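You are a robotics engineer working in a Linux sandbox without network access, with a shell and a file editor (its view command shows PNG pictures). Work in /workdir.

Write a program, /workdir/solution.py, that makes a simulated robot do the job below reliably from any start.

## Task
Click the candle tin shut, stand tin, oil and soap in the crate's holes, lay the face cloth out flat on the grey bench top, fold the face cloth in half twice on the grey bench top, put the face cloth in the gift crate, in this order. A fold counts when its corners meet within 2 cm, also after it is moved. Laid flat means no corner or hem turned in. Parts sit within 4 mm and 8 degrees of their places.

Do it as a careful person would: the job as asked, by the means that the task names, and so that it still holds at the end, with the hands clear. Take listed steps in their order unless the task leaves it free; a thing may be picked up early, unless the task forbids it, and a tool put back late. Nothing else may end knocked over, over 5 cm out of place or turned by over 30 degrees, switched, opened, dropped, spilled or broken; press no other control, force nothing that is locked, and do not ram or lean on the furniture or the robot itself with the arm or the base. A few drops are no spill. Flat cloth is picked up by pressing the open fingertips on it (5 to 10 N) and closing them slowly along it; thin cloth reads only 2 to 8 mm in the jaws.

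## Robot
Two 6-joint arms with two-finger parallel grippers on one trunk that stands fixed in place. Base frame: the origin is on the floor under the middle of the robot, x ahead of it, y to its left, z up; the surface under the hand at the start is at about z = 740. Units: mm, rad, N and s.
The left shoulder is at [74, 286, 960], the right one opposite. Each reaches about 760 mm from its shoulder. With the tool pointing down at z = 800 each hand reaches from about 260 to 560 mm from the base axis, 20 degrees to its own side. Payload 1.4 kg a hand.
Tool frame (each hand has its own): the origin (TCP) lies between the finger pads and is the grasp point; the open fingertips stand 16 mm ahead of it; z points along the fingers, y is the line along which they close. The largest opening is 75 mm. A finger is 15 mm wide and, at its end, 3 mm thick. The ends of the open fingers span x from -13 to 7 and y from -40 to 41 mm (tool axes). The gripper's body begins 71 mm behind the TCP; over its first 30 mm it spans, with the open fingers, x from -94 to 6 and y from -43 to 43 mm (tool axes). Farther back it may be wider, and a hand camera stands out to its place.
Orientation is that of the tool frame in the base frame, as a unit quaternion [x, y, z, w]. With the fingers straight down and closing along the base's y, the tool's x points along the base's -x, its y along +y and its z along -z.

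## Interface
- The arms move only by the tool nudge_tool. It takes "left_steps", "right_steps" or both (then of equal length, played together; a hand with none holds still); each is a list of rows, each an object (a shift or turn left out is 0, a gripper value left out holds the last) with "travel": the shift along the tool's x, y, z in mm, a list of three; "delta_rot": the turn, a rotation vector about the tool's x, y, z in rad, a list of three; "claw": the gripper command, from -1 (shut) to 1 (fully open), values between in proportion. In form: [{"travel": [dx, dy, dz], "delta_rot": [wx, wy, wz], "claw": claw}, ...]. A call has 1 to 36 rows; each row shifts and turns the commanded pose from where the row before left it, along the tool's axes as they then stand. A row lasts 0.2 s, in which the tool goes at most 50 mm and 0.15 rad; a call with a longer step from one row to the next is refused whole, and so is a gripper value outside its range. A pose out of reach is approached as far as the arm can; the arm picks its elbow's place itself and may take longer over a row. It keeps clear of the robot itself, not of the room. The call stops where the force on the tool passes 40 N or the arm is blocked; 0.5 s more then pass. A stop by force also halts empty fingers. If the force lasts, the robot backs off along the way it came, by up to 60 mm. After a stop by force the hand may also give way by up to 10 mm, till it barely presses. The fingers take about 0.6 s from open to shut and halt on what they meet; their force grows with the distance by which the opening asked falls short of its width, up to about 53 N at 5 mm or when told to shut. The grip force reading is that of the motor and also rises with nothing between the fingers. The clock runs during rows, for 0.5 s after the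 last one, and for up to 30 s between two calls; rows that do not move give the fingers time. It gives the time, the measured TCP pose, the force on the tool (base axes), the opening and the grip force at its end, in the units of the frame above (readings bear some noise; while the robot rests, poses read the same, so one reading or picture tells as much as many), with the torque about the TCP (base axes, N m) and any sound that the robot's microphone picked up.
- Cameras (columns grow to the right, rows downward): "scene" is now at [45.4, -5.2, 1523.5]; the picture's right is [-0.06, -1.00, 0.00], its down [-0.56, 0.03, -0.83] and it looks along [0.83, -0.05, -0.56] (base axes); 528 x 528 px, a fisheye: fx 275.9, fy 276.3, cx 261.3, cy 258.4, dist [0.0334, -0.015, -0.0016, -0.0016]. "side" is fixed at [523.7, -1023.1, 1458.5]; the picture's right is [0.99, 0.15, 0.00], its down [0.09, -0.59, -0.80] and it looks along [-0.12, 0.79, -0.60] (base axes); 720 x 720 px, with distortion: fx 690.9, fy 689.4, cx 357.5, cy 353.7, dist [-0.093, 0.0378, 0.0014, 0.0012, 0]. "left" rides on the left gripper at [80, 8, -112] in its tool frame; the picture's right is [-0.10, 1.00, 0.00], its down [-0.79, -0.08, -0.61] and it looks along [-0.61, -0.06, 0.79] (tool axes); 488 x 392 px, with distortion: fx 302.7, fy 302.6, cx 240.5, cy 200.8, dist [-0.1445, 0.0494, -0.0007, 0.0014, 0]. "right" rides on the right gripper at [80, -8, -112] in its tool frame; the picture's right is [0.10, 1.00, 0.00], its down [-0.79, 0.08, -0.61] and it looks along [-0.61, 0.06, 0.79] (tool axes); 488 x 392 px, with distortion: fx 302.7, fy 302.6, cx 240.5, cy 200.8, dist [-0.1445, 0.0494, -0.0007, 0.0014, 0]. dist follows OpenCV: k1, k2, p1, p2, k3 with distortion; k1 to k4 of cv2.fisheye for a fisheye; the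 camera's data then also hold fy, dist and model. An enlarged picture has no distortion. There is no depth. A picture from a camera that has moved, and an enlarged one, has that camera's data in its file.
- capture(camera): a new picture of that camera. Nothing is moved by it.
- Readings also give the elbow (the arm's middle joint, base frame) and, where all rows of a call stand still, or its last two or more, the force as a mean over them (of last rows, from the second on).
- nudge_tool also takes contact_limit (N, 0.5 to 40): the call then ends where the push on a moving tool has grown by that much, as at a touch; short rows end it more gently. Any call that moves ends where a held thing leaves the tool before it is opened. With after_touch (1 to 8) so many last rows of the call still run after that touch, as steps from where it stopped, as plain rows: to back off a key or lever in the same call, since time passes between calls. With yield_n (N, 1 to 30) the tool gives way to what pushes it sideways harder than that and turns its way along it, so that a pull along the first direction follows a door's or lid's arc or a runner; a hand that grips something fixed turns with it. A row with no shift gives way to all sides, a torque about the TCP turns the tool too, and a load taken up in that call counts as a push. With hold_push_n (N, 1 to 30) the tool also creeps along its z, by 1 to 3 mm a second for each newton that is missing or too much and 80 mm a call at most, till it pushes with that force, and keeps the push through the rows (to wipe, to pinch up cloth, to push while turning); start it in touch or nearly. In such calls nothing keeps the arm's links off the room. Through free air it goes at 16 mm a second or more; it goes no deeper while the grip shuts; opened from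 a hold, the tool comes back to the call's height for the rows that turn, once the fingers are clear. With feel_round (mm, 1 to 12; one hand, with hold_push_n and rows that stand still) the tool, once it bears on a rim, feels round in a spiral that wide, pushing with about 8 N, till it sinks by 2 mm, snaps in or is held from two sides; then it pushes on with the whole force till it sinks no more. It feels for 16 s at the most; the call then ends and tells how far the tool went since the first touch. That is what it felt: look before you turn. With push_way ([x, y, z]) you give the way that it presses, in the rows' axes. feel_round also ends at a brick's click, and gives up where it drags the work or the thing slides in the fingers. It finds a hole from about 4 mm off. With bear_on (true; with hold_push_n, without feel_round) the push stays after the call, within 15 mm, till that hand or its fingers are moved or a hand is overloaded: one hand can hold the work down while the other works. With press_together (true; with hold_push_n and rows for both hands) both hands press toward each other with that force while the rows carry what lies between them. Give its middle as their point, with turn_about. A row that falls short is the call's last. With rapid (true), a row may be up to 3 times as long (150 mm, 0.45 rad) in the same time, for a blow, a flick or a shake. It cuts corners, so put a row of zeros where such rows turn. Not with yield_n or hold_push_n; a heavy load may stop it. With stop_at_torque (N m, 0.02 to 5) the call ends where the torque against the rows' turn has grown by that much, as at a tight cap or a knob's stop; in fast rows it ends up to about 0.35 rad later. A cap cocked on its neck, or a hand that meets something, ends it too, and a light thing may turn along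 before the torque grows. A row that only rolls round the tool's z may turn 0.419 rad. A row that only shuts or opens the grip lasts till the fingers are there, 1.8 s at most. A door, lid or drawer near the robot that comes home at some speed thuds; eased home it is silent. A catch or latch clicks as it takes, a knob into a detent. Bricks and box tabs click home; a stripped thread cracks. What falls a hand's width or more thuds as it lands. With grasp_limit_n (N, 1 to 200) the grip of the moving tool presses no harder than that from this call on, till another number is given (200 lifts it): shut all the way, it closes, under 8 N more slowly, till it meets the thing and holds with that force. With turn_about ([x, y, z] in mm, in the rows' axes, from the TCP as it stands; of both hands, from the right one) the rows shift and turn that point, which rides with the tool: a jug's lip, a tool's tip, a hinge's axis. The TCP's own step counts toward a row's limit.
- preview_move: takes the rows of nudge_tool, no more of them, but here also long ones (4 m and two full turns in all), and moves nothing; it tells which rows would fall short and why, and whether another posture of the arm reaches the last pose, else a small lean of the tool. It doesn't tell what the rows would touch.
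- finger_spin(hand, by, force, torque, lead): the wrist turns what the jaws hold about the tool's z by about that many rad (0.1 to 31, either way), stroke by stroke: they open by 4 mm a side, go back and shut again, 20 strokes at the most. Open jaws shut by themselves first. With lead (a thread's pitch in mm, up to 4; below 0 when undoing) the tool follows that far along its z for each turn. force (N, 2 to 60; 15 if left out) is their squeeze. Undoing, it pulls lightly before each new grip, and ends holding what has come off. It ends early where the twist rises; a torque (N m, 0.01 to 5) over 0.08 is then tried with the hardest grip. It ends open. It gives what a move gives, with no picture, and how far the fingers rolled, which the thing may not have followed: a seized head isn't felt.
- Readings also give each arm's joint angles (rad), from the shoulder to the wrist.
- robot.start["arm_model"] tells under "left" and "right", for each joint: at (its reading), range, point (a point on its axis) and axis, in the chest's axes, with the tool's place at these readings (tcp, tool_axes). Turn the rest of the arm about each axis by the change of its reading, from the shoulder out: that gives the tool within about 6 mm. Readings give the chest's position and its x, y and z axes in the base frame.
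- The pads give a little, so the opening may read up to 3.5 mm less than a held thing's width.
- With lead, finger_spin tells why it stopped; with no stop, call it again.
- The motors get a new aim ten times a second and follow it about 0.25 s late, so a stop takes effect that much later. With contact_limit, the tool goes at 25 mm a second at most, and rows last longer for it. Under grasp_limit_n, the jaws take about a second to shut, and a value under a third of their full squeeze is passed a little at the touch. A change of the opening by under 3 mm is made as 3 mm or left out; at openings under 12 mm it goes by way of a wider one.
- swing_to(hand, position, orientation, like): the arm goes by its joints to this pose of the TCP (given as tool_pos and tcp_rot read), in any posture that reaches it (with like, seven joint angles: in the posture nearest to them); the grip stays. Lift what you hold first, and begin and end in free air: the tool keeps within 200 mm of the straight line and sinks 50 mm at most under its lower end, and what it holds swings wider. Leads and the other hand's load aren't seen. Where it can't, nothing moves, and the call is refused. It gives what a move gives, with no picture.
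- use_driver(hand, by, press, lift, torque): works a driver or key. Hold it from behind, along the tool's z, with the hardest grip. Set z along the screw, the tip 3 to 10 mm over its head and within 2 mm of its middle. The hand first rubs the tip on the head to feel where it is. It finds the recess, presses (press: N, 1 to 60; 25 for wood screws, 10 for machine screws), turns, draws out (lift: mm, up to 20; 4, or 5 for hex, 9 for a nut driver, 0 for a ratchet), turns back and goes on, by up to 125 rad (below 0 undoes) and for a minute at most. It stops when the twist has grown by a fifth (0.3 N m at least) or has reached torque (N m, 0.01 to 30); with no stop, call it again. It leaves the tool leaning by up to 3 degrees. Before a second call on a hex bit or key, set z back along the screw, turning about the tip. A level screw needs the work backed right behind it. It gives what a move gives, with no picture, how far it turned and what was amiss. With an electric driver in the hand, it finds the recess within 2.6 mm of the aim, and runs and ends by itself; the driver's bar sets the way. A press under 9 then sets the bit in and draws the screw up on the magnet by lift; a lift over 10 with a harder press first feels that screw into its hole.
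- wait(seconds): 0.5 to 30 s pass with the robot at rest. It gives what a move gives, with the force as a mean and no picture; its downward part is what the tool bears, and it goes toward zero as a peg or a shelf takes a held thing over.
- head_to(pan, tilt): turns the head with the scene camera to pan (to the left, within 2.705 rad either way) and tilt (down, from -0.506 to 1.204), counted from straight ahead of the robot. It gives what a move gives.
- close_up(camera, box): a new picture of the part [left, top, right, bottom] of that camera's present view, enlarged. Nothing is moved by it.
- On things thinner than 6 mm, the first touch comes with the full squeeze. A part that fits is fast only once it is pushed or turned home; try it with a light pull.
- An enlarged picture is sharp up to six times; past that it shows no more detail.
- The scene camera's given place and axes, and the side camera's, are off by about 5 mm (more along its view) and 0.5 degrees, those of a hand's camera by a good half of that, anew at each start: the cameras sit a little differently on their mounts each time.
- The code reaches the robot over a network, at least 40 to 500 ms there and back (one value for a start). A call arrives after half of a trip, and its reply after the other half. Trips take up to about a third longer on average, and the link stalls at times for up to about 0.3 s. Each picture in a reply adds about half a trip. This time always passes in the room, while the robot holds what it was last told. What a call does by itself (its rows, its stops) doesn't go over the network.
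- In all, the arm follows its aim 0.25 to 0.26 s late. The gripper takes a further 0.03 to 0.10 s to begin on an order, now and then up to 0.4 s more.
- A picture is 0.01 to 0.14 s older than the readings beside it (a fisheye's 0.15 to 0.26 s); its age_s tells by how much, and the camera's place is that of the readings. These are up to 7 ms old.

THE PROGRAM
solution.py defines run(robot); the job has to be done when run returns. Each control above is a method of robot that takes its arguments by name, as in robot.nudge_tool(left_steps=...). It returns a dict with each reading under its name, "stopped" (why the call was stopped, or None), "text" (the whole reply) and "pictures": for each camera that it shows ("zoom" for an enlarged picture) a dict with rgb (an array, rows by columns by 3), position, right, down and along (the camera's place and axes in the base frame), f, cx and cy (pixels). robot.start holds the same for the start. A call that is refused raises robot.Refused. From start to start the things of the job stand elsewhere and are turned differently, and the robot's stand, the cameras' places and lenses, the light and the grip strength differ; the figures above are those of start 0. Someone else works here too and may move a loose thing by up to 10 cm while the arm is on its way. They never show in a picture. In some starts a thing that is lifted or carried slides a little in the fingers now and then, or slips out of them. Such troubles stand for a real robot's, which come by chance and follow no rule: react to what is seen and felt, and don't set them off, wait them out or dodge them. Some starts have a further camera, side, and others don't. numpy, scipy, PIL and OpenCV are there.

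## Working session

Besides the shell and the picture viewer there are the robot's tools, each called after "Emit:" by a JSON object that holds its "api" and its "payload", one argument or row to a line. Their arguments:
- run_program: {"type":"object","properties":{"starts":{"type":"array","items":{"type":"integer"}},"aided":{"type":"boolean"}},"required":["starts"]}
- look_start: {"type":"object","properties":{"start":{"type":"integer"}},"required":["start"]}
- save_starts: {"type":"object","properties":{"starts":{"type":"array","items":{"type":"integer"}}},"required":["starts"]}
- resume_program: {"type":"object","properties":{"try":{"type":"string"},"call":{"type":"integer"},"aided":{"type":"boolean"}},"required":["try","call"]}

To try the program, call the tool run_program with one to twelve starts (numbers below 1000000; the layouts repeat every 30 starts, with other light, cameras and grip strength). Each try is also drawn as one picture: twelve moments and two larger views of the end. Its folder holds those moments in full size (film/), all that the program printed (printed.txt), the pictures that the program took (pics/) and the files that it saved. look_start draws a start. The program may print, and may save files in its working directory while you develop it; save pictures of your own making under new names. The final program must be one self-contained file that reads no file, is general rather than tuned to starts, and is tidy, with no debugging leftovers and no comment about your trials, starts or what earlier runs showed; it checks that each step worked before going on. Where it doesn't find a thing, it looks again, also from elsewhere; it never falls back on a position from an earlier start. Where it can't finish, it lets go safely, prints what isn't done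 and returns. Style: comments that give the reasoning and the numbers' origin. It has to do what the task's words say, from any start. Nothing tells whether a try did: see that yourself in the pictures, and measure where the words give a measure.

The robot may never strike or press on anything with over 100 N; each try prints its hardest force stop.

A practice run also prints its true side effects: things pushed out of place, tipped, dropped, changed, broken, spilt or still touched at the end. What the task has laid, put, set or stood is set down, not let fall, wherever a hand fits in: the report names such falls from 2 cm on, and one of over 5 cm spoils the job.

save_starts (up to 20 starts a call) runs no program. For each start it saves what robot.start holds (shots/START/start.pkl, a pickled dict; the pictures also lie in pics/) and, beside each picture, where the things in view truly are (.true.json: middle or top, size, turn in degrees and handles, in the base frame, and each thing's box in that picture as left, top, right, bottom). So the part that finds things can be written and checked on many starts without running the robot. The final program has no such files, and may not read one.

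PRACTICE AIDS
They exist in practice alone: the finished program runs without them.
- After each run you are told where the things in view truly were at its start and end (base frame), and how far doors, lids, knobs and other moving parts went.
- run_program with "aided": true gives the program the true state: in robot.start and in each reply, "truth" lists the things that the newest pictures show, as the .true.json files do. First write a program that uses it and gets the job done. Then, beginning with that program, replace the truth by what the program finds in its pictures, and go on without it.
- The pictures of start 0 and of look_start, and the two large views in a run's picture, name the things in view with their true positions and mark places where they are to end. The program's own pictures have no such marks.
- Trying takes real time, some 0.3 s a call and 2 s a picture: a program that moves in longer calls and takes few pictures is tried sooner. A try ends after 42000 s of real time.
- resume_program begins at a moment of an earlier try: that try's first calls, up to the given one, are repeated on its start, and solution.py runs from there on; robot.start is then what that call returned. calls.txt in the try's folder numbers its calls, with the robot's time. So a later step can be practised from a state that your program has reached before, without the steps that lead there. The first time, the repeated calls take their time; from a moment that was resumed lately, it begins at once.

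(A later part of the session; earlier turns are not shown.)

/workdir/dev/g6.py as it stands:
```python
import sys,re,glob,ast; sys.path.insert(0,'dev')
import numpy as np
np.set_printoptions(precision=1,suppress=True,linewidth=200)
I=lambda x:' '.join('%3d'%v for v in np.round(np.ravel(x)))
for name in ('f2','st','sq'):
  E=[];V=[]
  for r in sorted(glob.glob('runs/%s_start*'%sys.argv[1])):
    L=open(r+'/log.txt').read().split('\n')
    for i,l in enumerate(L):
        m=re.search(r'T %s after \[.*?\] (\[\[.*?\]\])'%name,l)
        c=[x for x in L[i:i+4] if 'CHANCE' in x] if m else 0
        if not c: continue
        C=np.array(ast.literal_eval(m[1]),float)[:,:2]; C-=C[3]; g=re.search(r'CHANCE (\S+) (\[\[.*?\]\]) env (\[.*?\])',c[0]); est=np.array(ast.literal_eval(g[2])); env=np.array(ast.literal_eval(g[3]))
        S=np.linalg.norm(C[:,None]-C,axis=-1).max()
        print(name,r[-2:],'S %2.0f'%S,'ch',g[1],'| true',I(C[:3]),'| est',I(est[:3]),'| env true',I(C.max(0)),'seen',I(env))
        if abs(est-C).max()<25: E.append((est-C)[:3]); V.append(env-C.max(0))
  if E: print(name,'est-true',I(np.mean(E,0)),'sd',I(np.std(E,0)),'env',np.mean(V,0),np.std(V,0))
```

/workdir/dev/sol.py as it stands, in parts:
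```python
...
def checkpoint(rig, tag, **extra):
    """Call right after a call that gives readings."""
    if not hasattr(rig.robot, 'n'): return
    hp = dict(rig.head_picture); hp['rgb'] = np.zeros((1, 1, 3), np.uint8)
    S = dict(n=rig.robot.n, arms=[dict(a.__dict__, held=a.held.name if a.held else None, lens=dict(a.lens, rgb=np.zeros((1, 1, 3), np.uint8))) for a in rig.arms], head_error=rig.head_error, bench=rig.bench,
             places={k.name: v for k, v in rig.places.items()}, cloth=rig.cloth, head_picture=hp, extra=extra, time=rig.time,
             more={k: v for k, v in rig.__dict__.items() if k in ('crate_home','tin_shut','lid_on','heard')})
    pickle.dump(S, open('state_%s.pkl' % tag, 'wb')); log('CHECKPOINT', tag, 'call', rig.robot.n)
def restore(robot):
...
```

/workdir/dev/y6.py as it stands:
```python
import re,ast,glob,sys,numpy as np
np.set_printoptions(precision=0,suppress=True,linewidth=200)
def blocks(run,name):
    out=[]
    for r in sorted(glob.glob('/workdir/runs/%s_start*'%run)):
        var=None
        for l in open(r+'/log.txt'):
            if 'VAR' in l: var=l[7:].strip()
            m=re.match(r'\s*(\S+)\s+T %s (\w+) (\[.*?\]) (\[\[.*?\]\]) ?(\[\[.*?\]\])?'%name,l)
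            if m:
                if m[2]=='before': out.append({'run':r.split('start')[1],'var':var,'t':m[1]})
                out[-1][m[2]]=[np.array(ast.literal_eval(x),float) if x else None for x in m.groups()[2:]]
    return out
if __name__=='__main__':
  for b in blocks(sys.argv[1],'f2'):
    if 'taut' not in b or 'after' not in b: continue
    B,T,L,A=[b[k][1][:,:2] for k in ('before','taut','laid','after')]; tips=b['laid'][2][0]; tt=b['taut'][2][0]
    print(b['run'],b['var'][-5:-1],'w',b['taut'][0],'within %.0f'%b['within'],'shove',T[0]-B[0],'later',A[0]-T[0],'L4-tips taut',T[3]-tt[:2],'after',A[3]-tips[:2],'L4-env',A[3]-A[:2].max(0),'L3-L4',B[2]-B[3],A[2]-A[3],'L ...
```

```bash
cd /workdir; for d in runs/042_*; do echo "== ${d##*start}"; grep -h "FILLED\|CYCLE\|trouble\|ACCEPTED\|CHANCE\|CHECKPOINT flat\|TIMEOUT" $d/log.txt | sed -e 's/\[\[.*//' -e 's/CHECKPOINT //' -e 's/ call.*//' -e 's/trouble /!/' -e 's/  */ /g' -e 's/the //g' | cut -c1-50 | awk '{ $1=int($1); printf "%s; ", $0}'; echo; done
```

```text
== 300
240 FILLED 886.41; 240 CYCLE 894.83; 342 flat3; 366 !corners of first fold do not meet; 373 CYCLE 1777.73; 515 flat4; 576 CHANCE 0.94; 625 CHANCE 0.06; 644 CHANCE 0.05; 644 !folded cloth's corners do not meet; 649 CYCLE 3747.39; 880 flat8; 943 CHANCE 0.99; 992 CHANCE 0.88; 1012 CHANCE 0.96; 1012 ACCEPTED 9.49 6520.74; 
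== 301
259 FILLED 974.02; 259 CYCLE 982.95; 529 flat3; 594 CHANCE 0.47; 594 !folded cloth's corners do not meet; 600 CYCLE 3186.33; 722 flat6; 788 CHANCE 1.00; 827 !an arm was stopped on its way; 828 !an arm was stopped on its way; 833 CYCLE 4806.26; 921 flat10; 991 CHANCE 0.66; 991 !folded cloth's corners do not meet; 997 CYCLE 6008.47; 1153 TIMEOUT; 
== 304
213 FILLED 787.62; 213 CYCLE 796.63; 332 flat3; 393 CHANCE 0.97; 442 CHANCE 0.39; 462 CHANCE 0.55; 462 !folded cloth's corners do not meet; 467 CYCLE 2458.09; 688 flat7; 744 CHANCE 0.86; 795 CHANCE 0.40; 816 CHANCE 0.69; 816 !folded cloth's corners do not meet; 820 CYCLE 4943.73; 935 flat11; 965 !corners of first fold do not meet; 972 CYCLE 6123.75; 1097 TIMEOUT; 
== 307
268 FILLED 942.83; 268 CYCLE 952.10; 363 flat3; 396 !corners of first fold do not meet; 404 CYCLE 1788.25; 598 flat4; 670 CHANCE 0.94; 722 CHANCE 0.65; 744 CHANCE 0.89; 744 ACCEPTED 12.73 4250.78; 749 CYCLE 4268.43; 828 !cloth slipped out; 1093 flat8; 1120 !corners of first fold do not meet; 1129 CYCLE 7494.75; 1129 TIMEOUT; 
== 309
93 !no hand can move open tin; 262 !oil slipped out of fingers; 286 !oil is not squarely in fingers; 299 !no hand can move oil; 303 !no hand can move oil; 303 !no hand can move oil; 303 !no hand can move oil; 303 !no hand can move oil; 303 !no hand can move oil; 303 !no hand can move oil; 303 !no hand can move oil; 303 !no hand can move oil; 303 !no hand can move oil; 303 !no hand can move oil; 303 !no hand can move oil; 303 !no hand can move oil; 
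== 311
296 FILLED 1205.32; 296 CYCLE 1215.75; 446 flat3; 472 !corners of first fold do not meet; 481 CYCLE 2418.51; 527 flat4; 596 CHANCE 1.00; 650 CHANCE 0.93; 674 CHANCE 0.98; 674 ACCEPTED 6.71 3733.51; 679 CYCLE 3752.90; 815 !cloth could not be pinched; 860 !cloth slipped out; 898 !cloth could not be pinched; 932 !cloth slipped out; 978 !cloth could not be pinched; 1006 !cloth slipped out; 1056 !cloth could not be pinched; 1105 !cloth could not be pinched; 1170 TIMEOUT; 
== 317
266 FILLED 952.66; 296 CYCLE 1064.64; 426 flat3; 495 CHANCE 1.00; 549 CHANCE 0.89; 573 CHANCE 0.97; 573 ACCEPTED 10.77 2777.37; 578 CYCLE 2798.74; 857 flat7; 936 CHANCE 0.61; 936 !folded cloth's corners do not meet; 942 CYCLE 5513.65; 1019 !cloth slipped out; 1074 flat10; 1151 CHANCE 0.86; 1206 CHANCE 0.50; 1230 CHANCE 0.67; 1230 !folded cloth's corners do not meet; 1235 CYCLE 8254.63; 1235 TIMEOUT; 
== 318
276 FILLED 1006.00; 306 CYCLE 1109.81; 403 !no clear way for arms; 403 !no clear way for arms; 403 !no clear way for arms; 403 !no clear way for arms; 403 !no clear way for arms; 403 !no clear way for arms; 403 !no clear way for arms; 403 !no clear way for arms; 403 !no clear way for arms; 403 !no clear way for arms; 403 !no clear way for arms; 403 !no clear way for arms; 403 !no clear way for arms; 403 !no clear way for arms; 403 !cloth would not lie flat; 403 CYCLE 2113.20; 403 !no clear way for arms; 403 !no clear way for arms; 403 !no clear way for arms; 403 !no clear way for arms; 403 !no clear way for arms; 403 !no clear way for arms; 403 !no clear way for arms; 403 !no clear way for arms; 403 !no clear way for arms; 403 !no clear way for arms; 403 !no clear way for arms; 403 !no clear way for arms; 403 !no clear way for arms; 403 !no clear way for arms; 403 !no clear way for arms; 403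 !no clear way for arms; 403 !cloth would not lie flat; 403 CYCLE 2462.18; 403 !no clear way for arms; 403 !no clear way for arms; 403 !no clear way for arms; 403 !no clear way for arms; 403 !no clear way for arms; 403 !no clear way for arms; 403 !no clear way for arms; 403 !no clear way for arms; 403 !no clear way for arms; 403 !no clear way for arms; 403 !no clear way for arms; 403 !no clear way for arms; 403 !no clear way for arms; 403 !no clear way for arms; 403 !no clear way for arms; 403 !no clear way for arms; 403 !cloth would not lie flat; 403 CYCLE 2856.85; 403 !no clear way for arms; 403 !no clear way for arms; 403 !no clear way for arms; 403 !no clear way for arms; 403 !no clear way for arms; 403 !no clear way for arms; 403 !no clear way for arms; 403 !no clear way for arms; 403 !no clear way for arms; 403 !no clear way for arms; 403 !no clear way for arms; 403 !no clear way for arms; 403 !no clear way for arms; 403 !no clear way for arms; 403 !no clear way for arms; 403 !no clear way for arms; 403 !cloth would not lie flat; 403 CYCLE 3225.52; 403 !no clear way for arms; 403 !no clear way for arms; 403 !no clear way for arms; 403 !no clear way for arms; 403 !no clear way for arms; 403 !no clear way for arms; 403 !no clear way for arms; 403 !no clear way for arms; 403 !no clear way for arms; 403 !no clear way for arms; 403 !no clear way for arms; 403 !no clear way for arms; 403 !no clear way for arms; 403 !no clear way for arms; 403 !no clear way for arms; 403 !no clear way for arms; 403 !cloth would not lie flat; 403 CYCLE 3539.62; 403 !no clear way for arms; 403 !no clear way for arms; 403 !no clear way for arms; 403 !no clear way for arms; 403 !no clear way for arms; 403 !no clear way for arms; 403 !no clear way for arms; 403 !no clear way for arms; 403 !no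 clear way for arms; 403 !no clear way for arms; 403 !no clear way for arms; 403 !no clear way for arms; 403 !no clear way for arms; 403 !no clear way for arms; 403 !no clear way for arms; 403 !no clear way for arms; 403 !cloth would not lie flat; 403 CYCLE 3891.00; 403 !no clear way for arms; 403 !no clear way for arms; 403 !no clear way for arms; 403 !no clear way for arms; 403 !no clear way for arms; 403 !no clear way for arms; 403 !no clear way for arms; 403 !no clear way for arms; 403 !no clear way for arms; 403 !no clear way for arms; 403 !no clear way for arms; 403 !no clear way for arms; 403 !no clear way for arms; 403 !no clear way for arms; 403 !no clear way for arms; 403 !no clear way for arms; 403 !cloth would not lie flat; 403 CYCLE 4215.48; 403 !no clear way for arms; 403 !no clear way for arms; 403 !no clear way for arms; 403 !no clear way for arms; 403 !no clear way for arms; 403 !no clear way for arms; 403 !no clear way for arms; 403 !no clear way for arms; 403 !no clear way for arms; 403 !no clear way for arms; 403 !no clear way for arms; 403 !no clear way for arms; 403 !no clear way for arms; 403 !no clear way for arms; 403 !no clear way for arms; 403 !no clear way for arms; 403 !cloth would not lie flat; 403 !cloth would not lie flat; 1231 !crate cannot be slid to a better place; 1231 !crate cannot be slid to a better place; 1231 !crate cannot be slid to a better place; 1231 !crate cannot be slid to a better place; 1231 !crate cannot be slid to a better place; 1231 !crate cannot be slid to a better place; 1231 !crate is not back in its place; 
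== 319
357 FILLED 1267.34; 357 !cloth cannot be moved out of way; 357 !cloth cannot be moved out of way; 357 !cloth cannot be moved out of way; 357 !cloth cannot be moved out of way; 357 !cloth cannot be moved out of way; 357 CYCLE 1555.02; 357 !there is no room on bench for cloth within; 357 !cloth cannot be moved out of way; 357 !cloth cannot be moved out of way; 357 !cloth cannot be moved out of way; 357 !cloth cannot be moved out of way; 357 !cloth cannot be moved out of way; 357 CYCLE 1849.86; 357 !there is no room on bench for cloth within; 357 !cloth cannot be moved out of way; 357 !cloth cannot be moved out of way; 357 !cloth cannot be moved out of way; 357 !cloth cannot be moved out of way; 357 !cloth cannot be moved out of way; 357 CYCLE 2189.15; 357 !there is no room on bench for cloth within; 357 !cloth cannot be moved out of way; 357 !cloth cannot be moved out of way; 357 !cloth cannot be moved out of way; 357 !cloth cannot be moved out of way; 357 !cloth cannot be moved out of way; 357 CYCLE 2474.21; 357 !there is no room on bench for cloth within; 357 !cloth cannot be moved out of way; 357 !cloth cannot be moved out of way; 357 !cloth cannot be moved out of way; 357 !cloth cannot be moved out of way; 357 !cloth cannot be moved out of way; 357 CYCLE 2775.49; 357 !there is no room on bench for cloth within; 357 !cloth cannot be moved out of way; 357 !cloth cannot be moved out of way; 357 !cloth cannot be moved out of way; 357 !cloth cannot be moved out of way; 357 !cloth cannot be moved out of way; 357 CYCLE 3124.86; 357 !there is no room on bench for cloth within; 357 !cloth cannot be moved out of way; 357 !cloth cannot be moved out of way; 357 !cloth cannot be moved out of way; 357 !cloth cannot be moved out of way; 357 !cloth cannot be moved out of way; 357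 CYCLE 3415.58; 357 !there is no room on bench for cloth within; 357 !cloth cannot be moved out of way; 357 !cloth cannot be moved out of way; 357 !cloth cannot be moved out of way; 357 !cloth cannot be moved out of way; 357 !cloth cannot be moved out of way; 357 CYCLE 3669.74; 357 !there is no room on bench for cloth within; 357 !there is no room on bench for cloth within; 
== 321
238 FILLED 862.75; 269 CYCLE 981.47; 389 flat3; 449 CHANCE 1.00; 504 CHANCE 0.88; 530 CHANCE 0.94; 530 ACCEPTED 8.06 2651.25; 537 CYCLE 2672.01; 701 flat7; 765 CHANCE 1.00; 828 CHANCE 0.93; 852 CHANCE 0.95; 852 ACCEPTED 8.06 4872.73; 
== 326
282 FILLED 1012.10; 311 CYCLE 1122.91; 399 !cloth slipped out; 482 flat3; 515 !corners of first fold do not meet; 524 CYCLE 2358.59; 612 flat4; 646 !corners of first fold do not meet; 654 CYCLE 3277.82; 736 flat5; 805 CHANCE 1.00; 860 CHANCE 0.91; 884 CHANCE 0.97; 884 ACCEPTED 12.04 4719.32; 889 CYCLE 4738.99; 1166 TIMEOUT; 
== 327
109 !cloth cannot be moved out of way; 109 !cloth cannot be moved out of way; 422 FILLED 1593.52; 451 CYCLE 1667.14; 506 flat3; 534 !corners of first fold do not meet; 542 CYCLE 2327.20; 589 flat4; 651 CHANCE 0.47; 651 !folded cloth's corners do not meet; 657 CYCLE 2950.60; 859 flat7; 929 CHANCE 1.00; 989 CHANCE 0.92; 989 !no hand can stroke cloth there; 1002 CHANCE 0.88; 1002 !no hand can stroke cloth there; 1015 CHANCE 0.86; 1015 ACCEPTED 17.46 5229.24; 
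```

```bash
cd /workdir; python3 dev/g6.py 042; python3 dev/g3.py 042 | cut -c1-130 | grep -v shift
```

```text
f2 00 S 10 ch 0.94 | true  10   2   5   2   9   3 | est  11  10   6   9  10  -2 | env true  10   3 seen  12  10
f2 00 S 11 ch 0.99 | true   7   0   9   7  10   5 | est   7   3   8   5  10   7 | env true  10   7 seen  13   7
f2 01 S 18 ch 0.47 | true  12  -5  17   3  14  11 | est   8  -6  10   8  15  11 | env true  17  11 seen  17  12
f2 01 S  9 ch 1.00 | true  -5  -1  -3   2   4   1 | est   4   1   1   4   6   2 | env true   4   2 seen   7   3
f2 01 S 13 ch 0.66 | true   0   4   2   7   8  -5 | est   4  -4   3  10   8  -7 | env true   8   7 seen  10   8
f2 04 S 11 ch 0.97 | true   9   0   5   5  11  -1 | est  10  -5   6   5  11  -4 | env true  11   5 seen  14   5
f2 04 S 13 ch 0.86 | true  10  -8   9   2  12   0 | est   9 -11   7   3  12   2 | env true  12   2 seen  14   3
f2 07 S 14 ch 0.94 | true   9   0  10   6  14   0 | est   5  -2   3   9  13   0 | env true  14   6 seen  14   7
f2 11 S 10 ch 1.00 | true  -4   5  -3   6   3  10 | est   5   6   1   7   5  11 | env true   3  10 seen   6  12
f2 17 S  8 ch 1.00 | true   3   0   2   5   8   1 | est   6   3   6   6   9   4 | env true   8   5 seen  10   5
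f2 17 S 21 ch 0.61 | true -11  11 -11  18   7  11 | est   1   5  -1  19   9  12 | env true   7  18 seen   9  16
f2 17 S 17 ch 0.86 | true  -7   0  -1   2   7  -9 | est   0  -1   4   4   7 -11 | env true   7   2 seen   7   2
f2 21 S 13 ch 1.00 | true   1  -2   7   3  12   5 | est   6   0   8   6  10   5 | env true  12   5 seen  13   6
f2 21 S  8 ch 1.00 | true   3  -3   6   0   2   5 | est   4  -1   4   5   6   5 | env true   6   5 seen   7   6
f2 26 S  9 ch 1.00 | true   2   3   7   6   1   8 | est   2   6   6   5   7   9 | env true   7   8 seen   8  10
f2 27 S 13 ch 0.47 | true   7   8   7   8  13   1 | est   5   8   7  10  13  -8 | env true  13   8 seen  14   9
f2 27 S 10 ch 1.00 | true   1  -3   7  -2  10   2 | est   4   2   8   4   7   1 | env true  10   2 seen  10   2
f2 est-true   3   0   1   2   1  -1 sd   4   4   4   2   2   3 env [1.5 1. ] [1.1 1.7]
st 00 S 17 ch 0.06 | true  -1  17  -2   9   7   2 | est   9  18   8   5  10  -7 | env true   7  17 seen  10  20
st 00 S 15 ch 0.88 | true  10  -5  10   3  15  -2 | est   9  -3  11   0  13   1 | env true  15   3 seen  16   3
st 04 S 22 ch 0.39 | true  18  -8  13  -3  20 -10 | est  13  -9   8  -1  16  -9 | env true  20   0 seen  18   2
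st 04 S 24 ch 0.40 | true  19 -14  12  -1  18  -5 | est  11 -15  10  -2  15  -3 | env true  19   0 seen  17   1
st 07 S 17 ch 0.65 | true  11  -4  11   6  17  -4 | est   7  -6   6   3  16  -5 | env true  17   6 seen  16   4
st 11 S 13 ch 0.93 | true   9   4  10  -2  12   5 | est   8   1   3   2  10   5 | env true  12   5 seen  13   6
st 17 S 18 ch 0.89 | true  13  -5  12  -1  17  -6 | est   9  -3   9   0  13  -1 | env true  17   0 seen  16   2
st 17 S 19 ch 0.50 | true  12 -15   1  -6  10 -11 | est   2  -6   6  -2   9 -16 | env true  12   0 seen  10   1
st 21 S 15 ch 0.88 | true  12  -5  10   2  15   1 | est   8  -5  10   0  13  -1 | env true  15   2 seen  14   3
st 21 S 10 ch 0.93 | true   6   2   8  -2  10   1 | est   5  -5   6   0   8   0 | env true  10   2 seen  10   3
st 26 S 14 ch 0.91 | true  12   0  14  -3   8   2 | est   4   1   9   0  11   4 | env true  14   2 seen  13   5
st 27 S 17 ch 0.92 | true   6  -8   7  -9  15  -8 | est   6  -4  10  -2  10  -4 | env true  15   0 seen  13   1
st est-true  -3   0  -1   1  -2   0 sd   5   4   5   3   2   4 env [-0.6  1.2] [1.5 1.3]
sq 00 S 17 ch 0.05 | true   0  16  -1   8   5   0 | est   4  19   4   5   4  -7 | env true   5  16 seen   9  20
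sq 00 S  9 ch 0.96 | true   8  -4   8   4   8  -2 | est   5  -3   4   0   4   1 | env true   8   4 seen   9   4
sq 04 S 12 ch 0.55 | true   8  -7   6  -1   7 -10 | est   4  -7   3   6   4  -9 | env true   8   0 seen   8  10
sq 04 S 16 ch 0.69 | true   8 -14   7  -1   8  -5 | est   4 -15   4  -3   4  -3 | env true   8   0 seen   8   1
sq 07 S 13 ch 0.89 | true  11  -5  11   4  12  -5 | est   6  -6   4   2   4  -5 | env true  12   4 seen  11   4
sq 11 S  7 ch 0.98 | true   4   3   4  -4   4   1 | est   3  -1   3   1   3   4 | env true   4   3 seen   5   4
sq 17 S 10 ch 0.97 | true   7  -4   7  -1   9  -5 | est   6  -5   4  -1   4  -2 | env true   9   0 seen  11   1
sq 17 S 15 ch 0.67 | true   6 -11  -1  -5   9 -12 | est   3  -7   4  -3   4 -16 | env true   9   0 seen  10   1
sq 21 S  9 ch 0.94 | true   8  -4   7   3   8   1 | est   4  -5   3   0   3  -1 | env true   8   3 seen   8   3
sq 21 S  8 ch 0.95 | true   2   2   6  -4   8  -1 | est   4  -6   4  -1   3  -1 | env true   8   2 seen   8   2
sq 26 S 12 ch 0.97 | true  10   1  12  -2   8   3 | est   6  -1   4   0   4   3 | env true  12   3 seen  11   5
sq 27 S 17 ch 0.88 | true   6  -8   7  -9  15  -8 | est   6  -6  11  -3  11  -5 | env true  15   0 seen  14   1
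sq 27 S 17 ch 0.86 | true   6  -8   7  -9  15  -8 | est   6  -7  11  -3  11  -5 | env true  15   0 seen  14   1
sq est-true  -2  -1  -1   1  -4   0 sd   3   3   4   4   2   3 env [0.4 1.7] [1.4 2.6]
300 [3. 3.] res [-50.  -5. -54.  -3.] lowmove [ 0.  0.  0. -1.] land [ -7.  21. -14. -15.] aim [-43. -26. -40.  11.] hems [ 0. -3.
300 [3. 4.] res [  0. -13.   1.   7.] lowmove [ 1.  0.  0. -1.] land [45. 11. 40. -7.] aim [-44. -24. -39.  13.] hems [  2.   2. -
300 [3. 5.] res [  7. -14.   3.  -3.] lowmove [1. 0. 0. 0.] land [ 52.   9.  43. -15.] aim [-44. -23. -40.  12.] hems [  2.  -4. -
301 [4. 4.] res [ 7. -7.  7. -5.] lowmove [ 7. -3.  2.  0.] land [ 51.   9.  49. -18.] aim [-37. -19. -40.  13.] hems [ 3. -2. -7.
301 [4. 4.] res [  1. -13.   5.  -2.] lowmove [ 0.  0. -1. -2.] land [ 36.  16.  45. -18.] aim [-35. -29. -41.  14.] hems [ -8.   
301 [4. 4.] res [ -6. -15.   3.  -2.] lowmove [ 0.  1. 10.  1.] land [ 30.   9.  54. -11.] aim [-36. -23. -41.  10.] hems [  2.  -
304 [4. 4.] res [ -1. -10.   5.   4.] lowmove [1. 0. 5. 0.] land [44. 14. 51. -8.] aim [-44. -24. -41.  12.] hems [  3.  -1. -12.]
304 [4. 3.] res [ 3. -9. 10.  0.] lowmove [1. 1. 5. 1.] land [ 43.  11.  57. -14.] aim [-39. -19. -42.  15.] hems [ 2. -1. -9.]
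304 [5. 3.] res [ -3. -13. -11.  10.] lowmove [ 1.  0. -1.  0.] land [40. 13. 27. -8.] aim [-42. -26. -39.  18.] hems [ -1.   3. -
307 [3. 3.] res [-42.  -7. -65.  -6.] lowmove [-4.  1. 23.  1.] land [ -2.  15.  -2. -20.] aim [-44. -21. -40.  15.] hems [ 3. -3.
307 [4. 4.] res [ 1. -7.  7. -2.] lowmove [0. 0. 2. 0.] land [ 43.  16.  50. -15.] aim [-42. -23. -41.  13.] hems [ 3. -1. -6.]
307 [4. 4.] res [  8. -12. -50.   9.] lowmove [ 0.  0.  1. -1.] land [51. 14. -8. -6.] aim [-43. -26. -41.  14.] hems [ -5.  -2. -
311 [4. 4.] res [10. -7.  9. -7.] lowmove [ 3. -1.  1. -1.] land [ 61.  18.  52. -16.] aim [-48. -26. -42.   8.] hems [-1. -4. -2.
311 [4. 4.] res [ 12. -15.   1.   0.] lowmove [ 0.  1.  0. -1.] land [ 59.  12.  46. -11.] aim [-47. -26. -45.  10.] hems [  1.  -
317 [4. 4.] res [  4. -11.   5.   1.] lowmove [ 1.  0. -3.  0.] land [ 44.  13.  42. -12.] aim [-39. -24. -40.  13.] hems [  2.   
317 [4. 4.] res [12. -9.  6.  1.] lowmove [ 1.  1. 12.  1.] land [49. 16. 55. -7.] aim [-36. -24. -37.   9.] hems [ 1. -1. -9.]
317 [4. 4.] res [ -4. -14.   3.  -6.] lowmove [-1.  1.  3.  0.] land [ 36.  14.  48. -17.] aim [-41. -27. -42.  11.] hems [ 0. -4.
321 [4. 5.] res [  8. -11.   4.  -4.] lowmove [ 0.  0.  2. -1.] land [ 52.  12.  47. -17.] aim [-44. -23. -41.  12.] hems [ 2. -3.
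321 [4. 3.] res [  4. -12.   3.  -2.] lowmove [0. 0. 3. 0.] land [ 54.  13.  47. -15.] aim [-50. -25. -41.  13.] hems [  2. -13.  
326 [4. 4.] res [-19.  -8.  -7.   5.] lowmove [ 2. -1.  1.  0.] land [ 27.  15.  33. -10.] aim [-44. -24. -39.  15.] hems [  2.  -
326 [4. 4.] res [-12. -11.  -9.   7.] lowmove [1. 1. 0. 0.] land [32. 14. 32. -8.] aim [-43. -24. -41.  15.] hems [  4.   1. -16.]
326 [4. 4.] res [  8. -13.   0.  -4.] lowmove [0. 0. 2. 0.] land [ 53.  10.  42. -18.] aim [-45. -23. -40.  14.] hems [ 4.  0. -8.
327 [4. 3.] res [17. -8.  3.  6.] lowmove [0. 2. 1. 0.] land [62. 19. 46. -8.] aim [-45. -25. -42.  14.] hems [  2.  -1. -12.]
327 [3. 3.] res [ 3. -7. -1.  0.] lowmove [-1.  1.  2.  0.] land [ 44.  16.  42. -13.] aim [-42. -22. -41.  13.] hems [ 1. -1. -6.
327 [4. 4.] res [  3. -13.   1.  -7.] lowmove [ 0.  0.  2. -2.] land [ 44.  10.  54. -19.] aim [-41. -23. -51.  10.] hems [ 2.  0.
[ -1. -11.  -5.  -0.   1.   0.   3.  -0.  42.  14.  39. -13. -42. -24. -41.  13.   1.  -2. -10.]
[15.  3. 20.  5.  2.  1.  5.  1. 16.  3. 19.  4.  4.  2.  2.  2.  3.  3.  5.]
[ -8.7  -0.8   0.7  -1.3   1.6   4.1   8.5   2.8  11.4   3.8  40.1  72.9  14.4 -67.5 -48.2 -75. ]
[2.7 1.6 5.2 4.3 3.2 2.8 4.  5.2 2.8 4.9 2.3 3.3 2.8 4.3 2.5 2.5]
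```

```bash
cd /workdir; ls; wc -l src/*; cat src/80_job.py
```

```text
dbg
dev
pics
runs
shots
solution.py
src
start0
   263 src/10_geometry.py
    94 src/15_things.py
   313 src/20_camera.py
   337 src/30_robot.py
   175 src/40_survey.py
   165 src/45_finding.py
   336 src/50_placing.py
   141 src/52_crate.py
   205 src/55_cloth_sight.py
   270 src/60_cloth_moves.py
   179 src/65_laying.py
   235 src/70_folding.py
   148 src/80_job.py
  2861 total


# ------------------------------------------------------------------ the job

def loose_things(rig):
    return [OIL, SOAP] + ([TIN] if rig.lid_on else [OPEN_TIN, LID])


def cloth_is_near(rig):
    return distance(cloth_points(rig), rig.things()).min() < 200


def clear_cloth(rig, avoid=()):
    """Carries the cloth away from the crate, the small things and the solids to `avoid`, lifting it straight up."""
    outline = look_at_cloth(rig)
    try:
        home = apply(flat_sites(rig)[0][0], (135, 0, 0))[:2]
    except Trouble:
        home = apply(rig.bench, (0, 250, 0))[:2]
    corners = sorted(outline.corners, key=lambda c: rig.chance.normal(0, 0.3) - c.merit)[:5]
    plans = (plan_corner_lay(rig, corner, home, 0.0, room, avoid) for room, corner in product((80, 45, 22), corners))
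    carry = next(filter(None, plans), None) or plan_fetch(rig, outline, home, avoid)
    if carry is None:
        raise Trouble("the cloth cannot be moved out of the way")
    log_carry(carry)  #D
    carry.run().let_go(APART)


def cover_tin(rig):
    """Puts the lid on the tin; or first brings the one that is the harder to reach nearer."""
    places = {LID: rig.places[LID], OPEN_TIN: shifted(rig.places[OPEN_TIN], UP * LID_SEAT)}
    plan = plan_transfer(rig, LID, [places[OPEN_TIN]], most_tilt=0.45)
    if plan and plan.cost < 0.75:
        return carry_to(rig, LID, plan, put_lid_on)
    aloft = {thing: shifted(T, UP * 80) for thing, T in places.items()}
    plans = {LID: plan_transfer(rig, LID, [aloft[LID]]),
             OPEN_TIN: plan_transfer(rig, LID, [places[OPEN_TIN]], start=aloft[OPEN_TIN])}
    easy, hard = sorted(places, key=lambda thing: plans[thing].cost if plans[thing] else np.inf)
    move_thing(rig, hard, at_height([350, np.clip(places[easy][1, 3], -300, 300)], 0))


def stand_in_hole(rig, thing):
    """Puts a thing in its hole; or first nearer to the hand that reaches the hole; or slides the
    crate so that its holes come within reach. Tilted by more than 31 degrees, a hand's camera is
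    too low to see a hole well; after a failure, it is to be more upright still."""
    seat = seat_of(rig, thing)
    side = min((1, -1), key=lambda side: norm(seat[:3, 3] - arm_base(side)))
    handy = arm_base(side) + 330 * unit(seat[:3, 3] - arm_base(side))
    start = standing(handy, bearing(handy - arm_base(side)), TABLE + 100)
    holes = [HOLES[other.name] for other in (TIN, OIL, SOAP) if not is_seated(rig, other)]
    reach, tilts = (520, (0.45, 0.55, 0.65, 1.0)) if rig.trouble else (560, (0.55, 0.65, 1.0))
    for tilt in tilts:
        plan, fresh = [plan_transfer(rig, thing, [seat], start=T, most_tilt=tilt) for T in (None, start)]
        if plan and (not fresh or plan.cost < fresh.cost + 0.6):
            return carry_to(rig, thing, plan, insert)
        if fresh:
            return move_thing(rig, thing, handy)
        goals = nearby_crates(rig)
        costs = beyond_reach(goals, holes, reach) / 25 + np.minimum(room_costs(rig, goals), 5) / 2
        if beyond_reach(rig.places[CRATE], holes, reach) > 20 and plan_drag(rig, goals, costs, 2.0):
            return slide_crate(rig, goals, costs, 2.0)
    raise NoWay(f"no hand can stand the {thing.name} in its hole")


def fill_crate(rig):
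    """Shuts the tin and stands the three things in their holes. Each round looks afresh and does
    the next thing that is needed, so whatever went wrong or was moved is simply done again. Where
    that leads nowhere, the cloth is taken to be in the way."""
    failures = setbacks = cleared = 0
    for _ in range(30):
        blocked, missing = isinstance(rig.trouble, NoWay) or failures % 3 == 2, []
        with rig.attempt():
            missing = look_round(rig, loose_things(rig))
            todo = [thing for thing in (TIN, OIL, SOAP) if not is_seated(rig, thing)]
            if not todo:
                return
            if missing or blocked and cleared < 2 and cloth_is_near(rig):
                clear_cloth(rig)
                cleared += 1
            elif not rig.lid_on:
                cover_tin(rig)
            elif not rig.tin_shut:
                press_lid(rig)
            else:
                stand_in_hole(rig, todo[0])
        failures = failures + 1 if rig.trouble else 0
        setbacks += bool(rig.trouble) + 2 * bool(missing)
        budget()  #D
        if setbacks > 14:
            break
    raise rig.trouble or Trouble(f"the {missing[0].name} is nowhere to be seen" if missing else "nothing helped")


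def room_costs(rig, crates):
    """For each pose of the crate, what it costs to fold the cloth beside it and to reach its bay."""
    sites, costs = flat_sites(rig, but=rig.places)
    spots = apply(sites[::4], np.vstack([HEMS[::2], at_height([(325, -150), (325, 0), (325, 150)], 10)]))
    gaps = [(abs(apply(inv(crates), points)[..., :2]) - (CRATE.X, CRATE.Y)).max(-1).min(-1) for points in spots]
    folding = np.where(np.less(gaps, 35), np.inf, costs[::4, None] + np.maximum(np.subtract(70, gaps), 0) / 30).min(0)
    return folding + beyond_reach(crates, [BAY], 500) / 20


def make_room(rig):
    """Slides the crate if it stands where the cloth has to be folded, or its bay is out of reach."""
    for _ in range(5):
        with rig.attempt():
            look_round(rig, [])
            goals = np.concatenate([rig.places[CRATE][None], nearby_crates(rig)])
            costs = room_costs(rig, goals)
            log("room", costs[0], costs.min())  #D
            better = np.where(costs < costs[0] - 1.5, costs, np.inf)
            if costs[0] < costs.min() + 2.5 or not plan_drag(rig, goals, better, 2.0):
                return
            slide_crate(rig, goals, better, 2.0)


def pack_cloth(rig):
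    """Lays the cloth flat, folds it twice and puts it in the crate. If its corners are not seen to
    meet, all that is done again; each time a little less certainty is asked for."""
    for wanted in (0.8, 0.75, 0.7, 0.65, 0.6, 0.5, 0.3, 0.1):
        misplaced = isinstance(rig.trouble, NoWay)
        with rig.attempt():
            make_room(rig)
            stack, chance = fold_again(rig, fold_once(rig, lay_flat(rig, misplaced)))
            if chance > wanted and square_up(rig, stow(rig, stack)) > wanted:
                return
            raise Trouble("the folded cloth's corners do not meet")
    raise rig.trouble


def run(robot):
    rig = Rig(robot)
    steps = [(survey, "finding the bench and the crate"),
             (fill_crate, "shutting the tin and standing tin, oil and soap in the crate"),
             (pack_cloth, "laying the cloth flat, folding it twice and putting it in the crate")]
    for k, (step, _) in enumerate(steps):
        with rig.attempt():
            step(rig)
        if rig.trouble:
            print(f"Stopped, as {rig.trouble}. Not done:", "; ".join(words for _, words in steps[k:]))
            break
    if rig.crate_home is not None:
        with rig.attempt():
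            restore_crate(rig)
        if rig.trouble:
            print("Not done: sliding the crate back to its place")
    with rig.attempt():
        rig.travel({arm: arm.rest for arm in rig.arms}, WIDE_OPEN)
```

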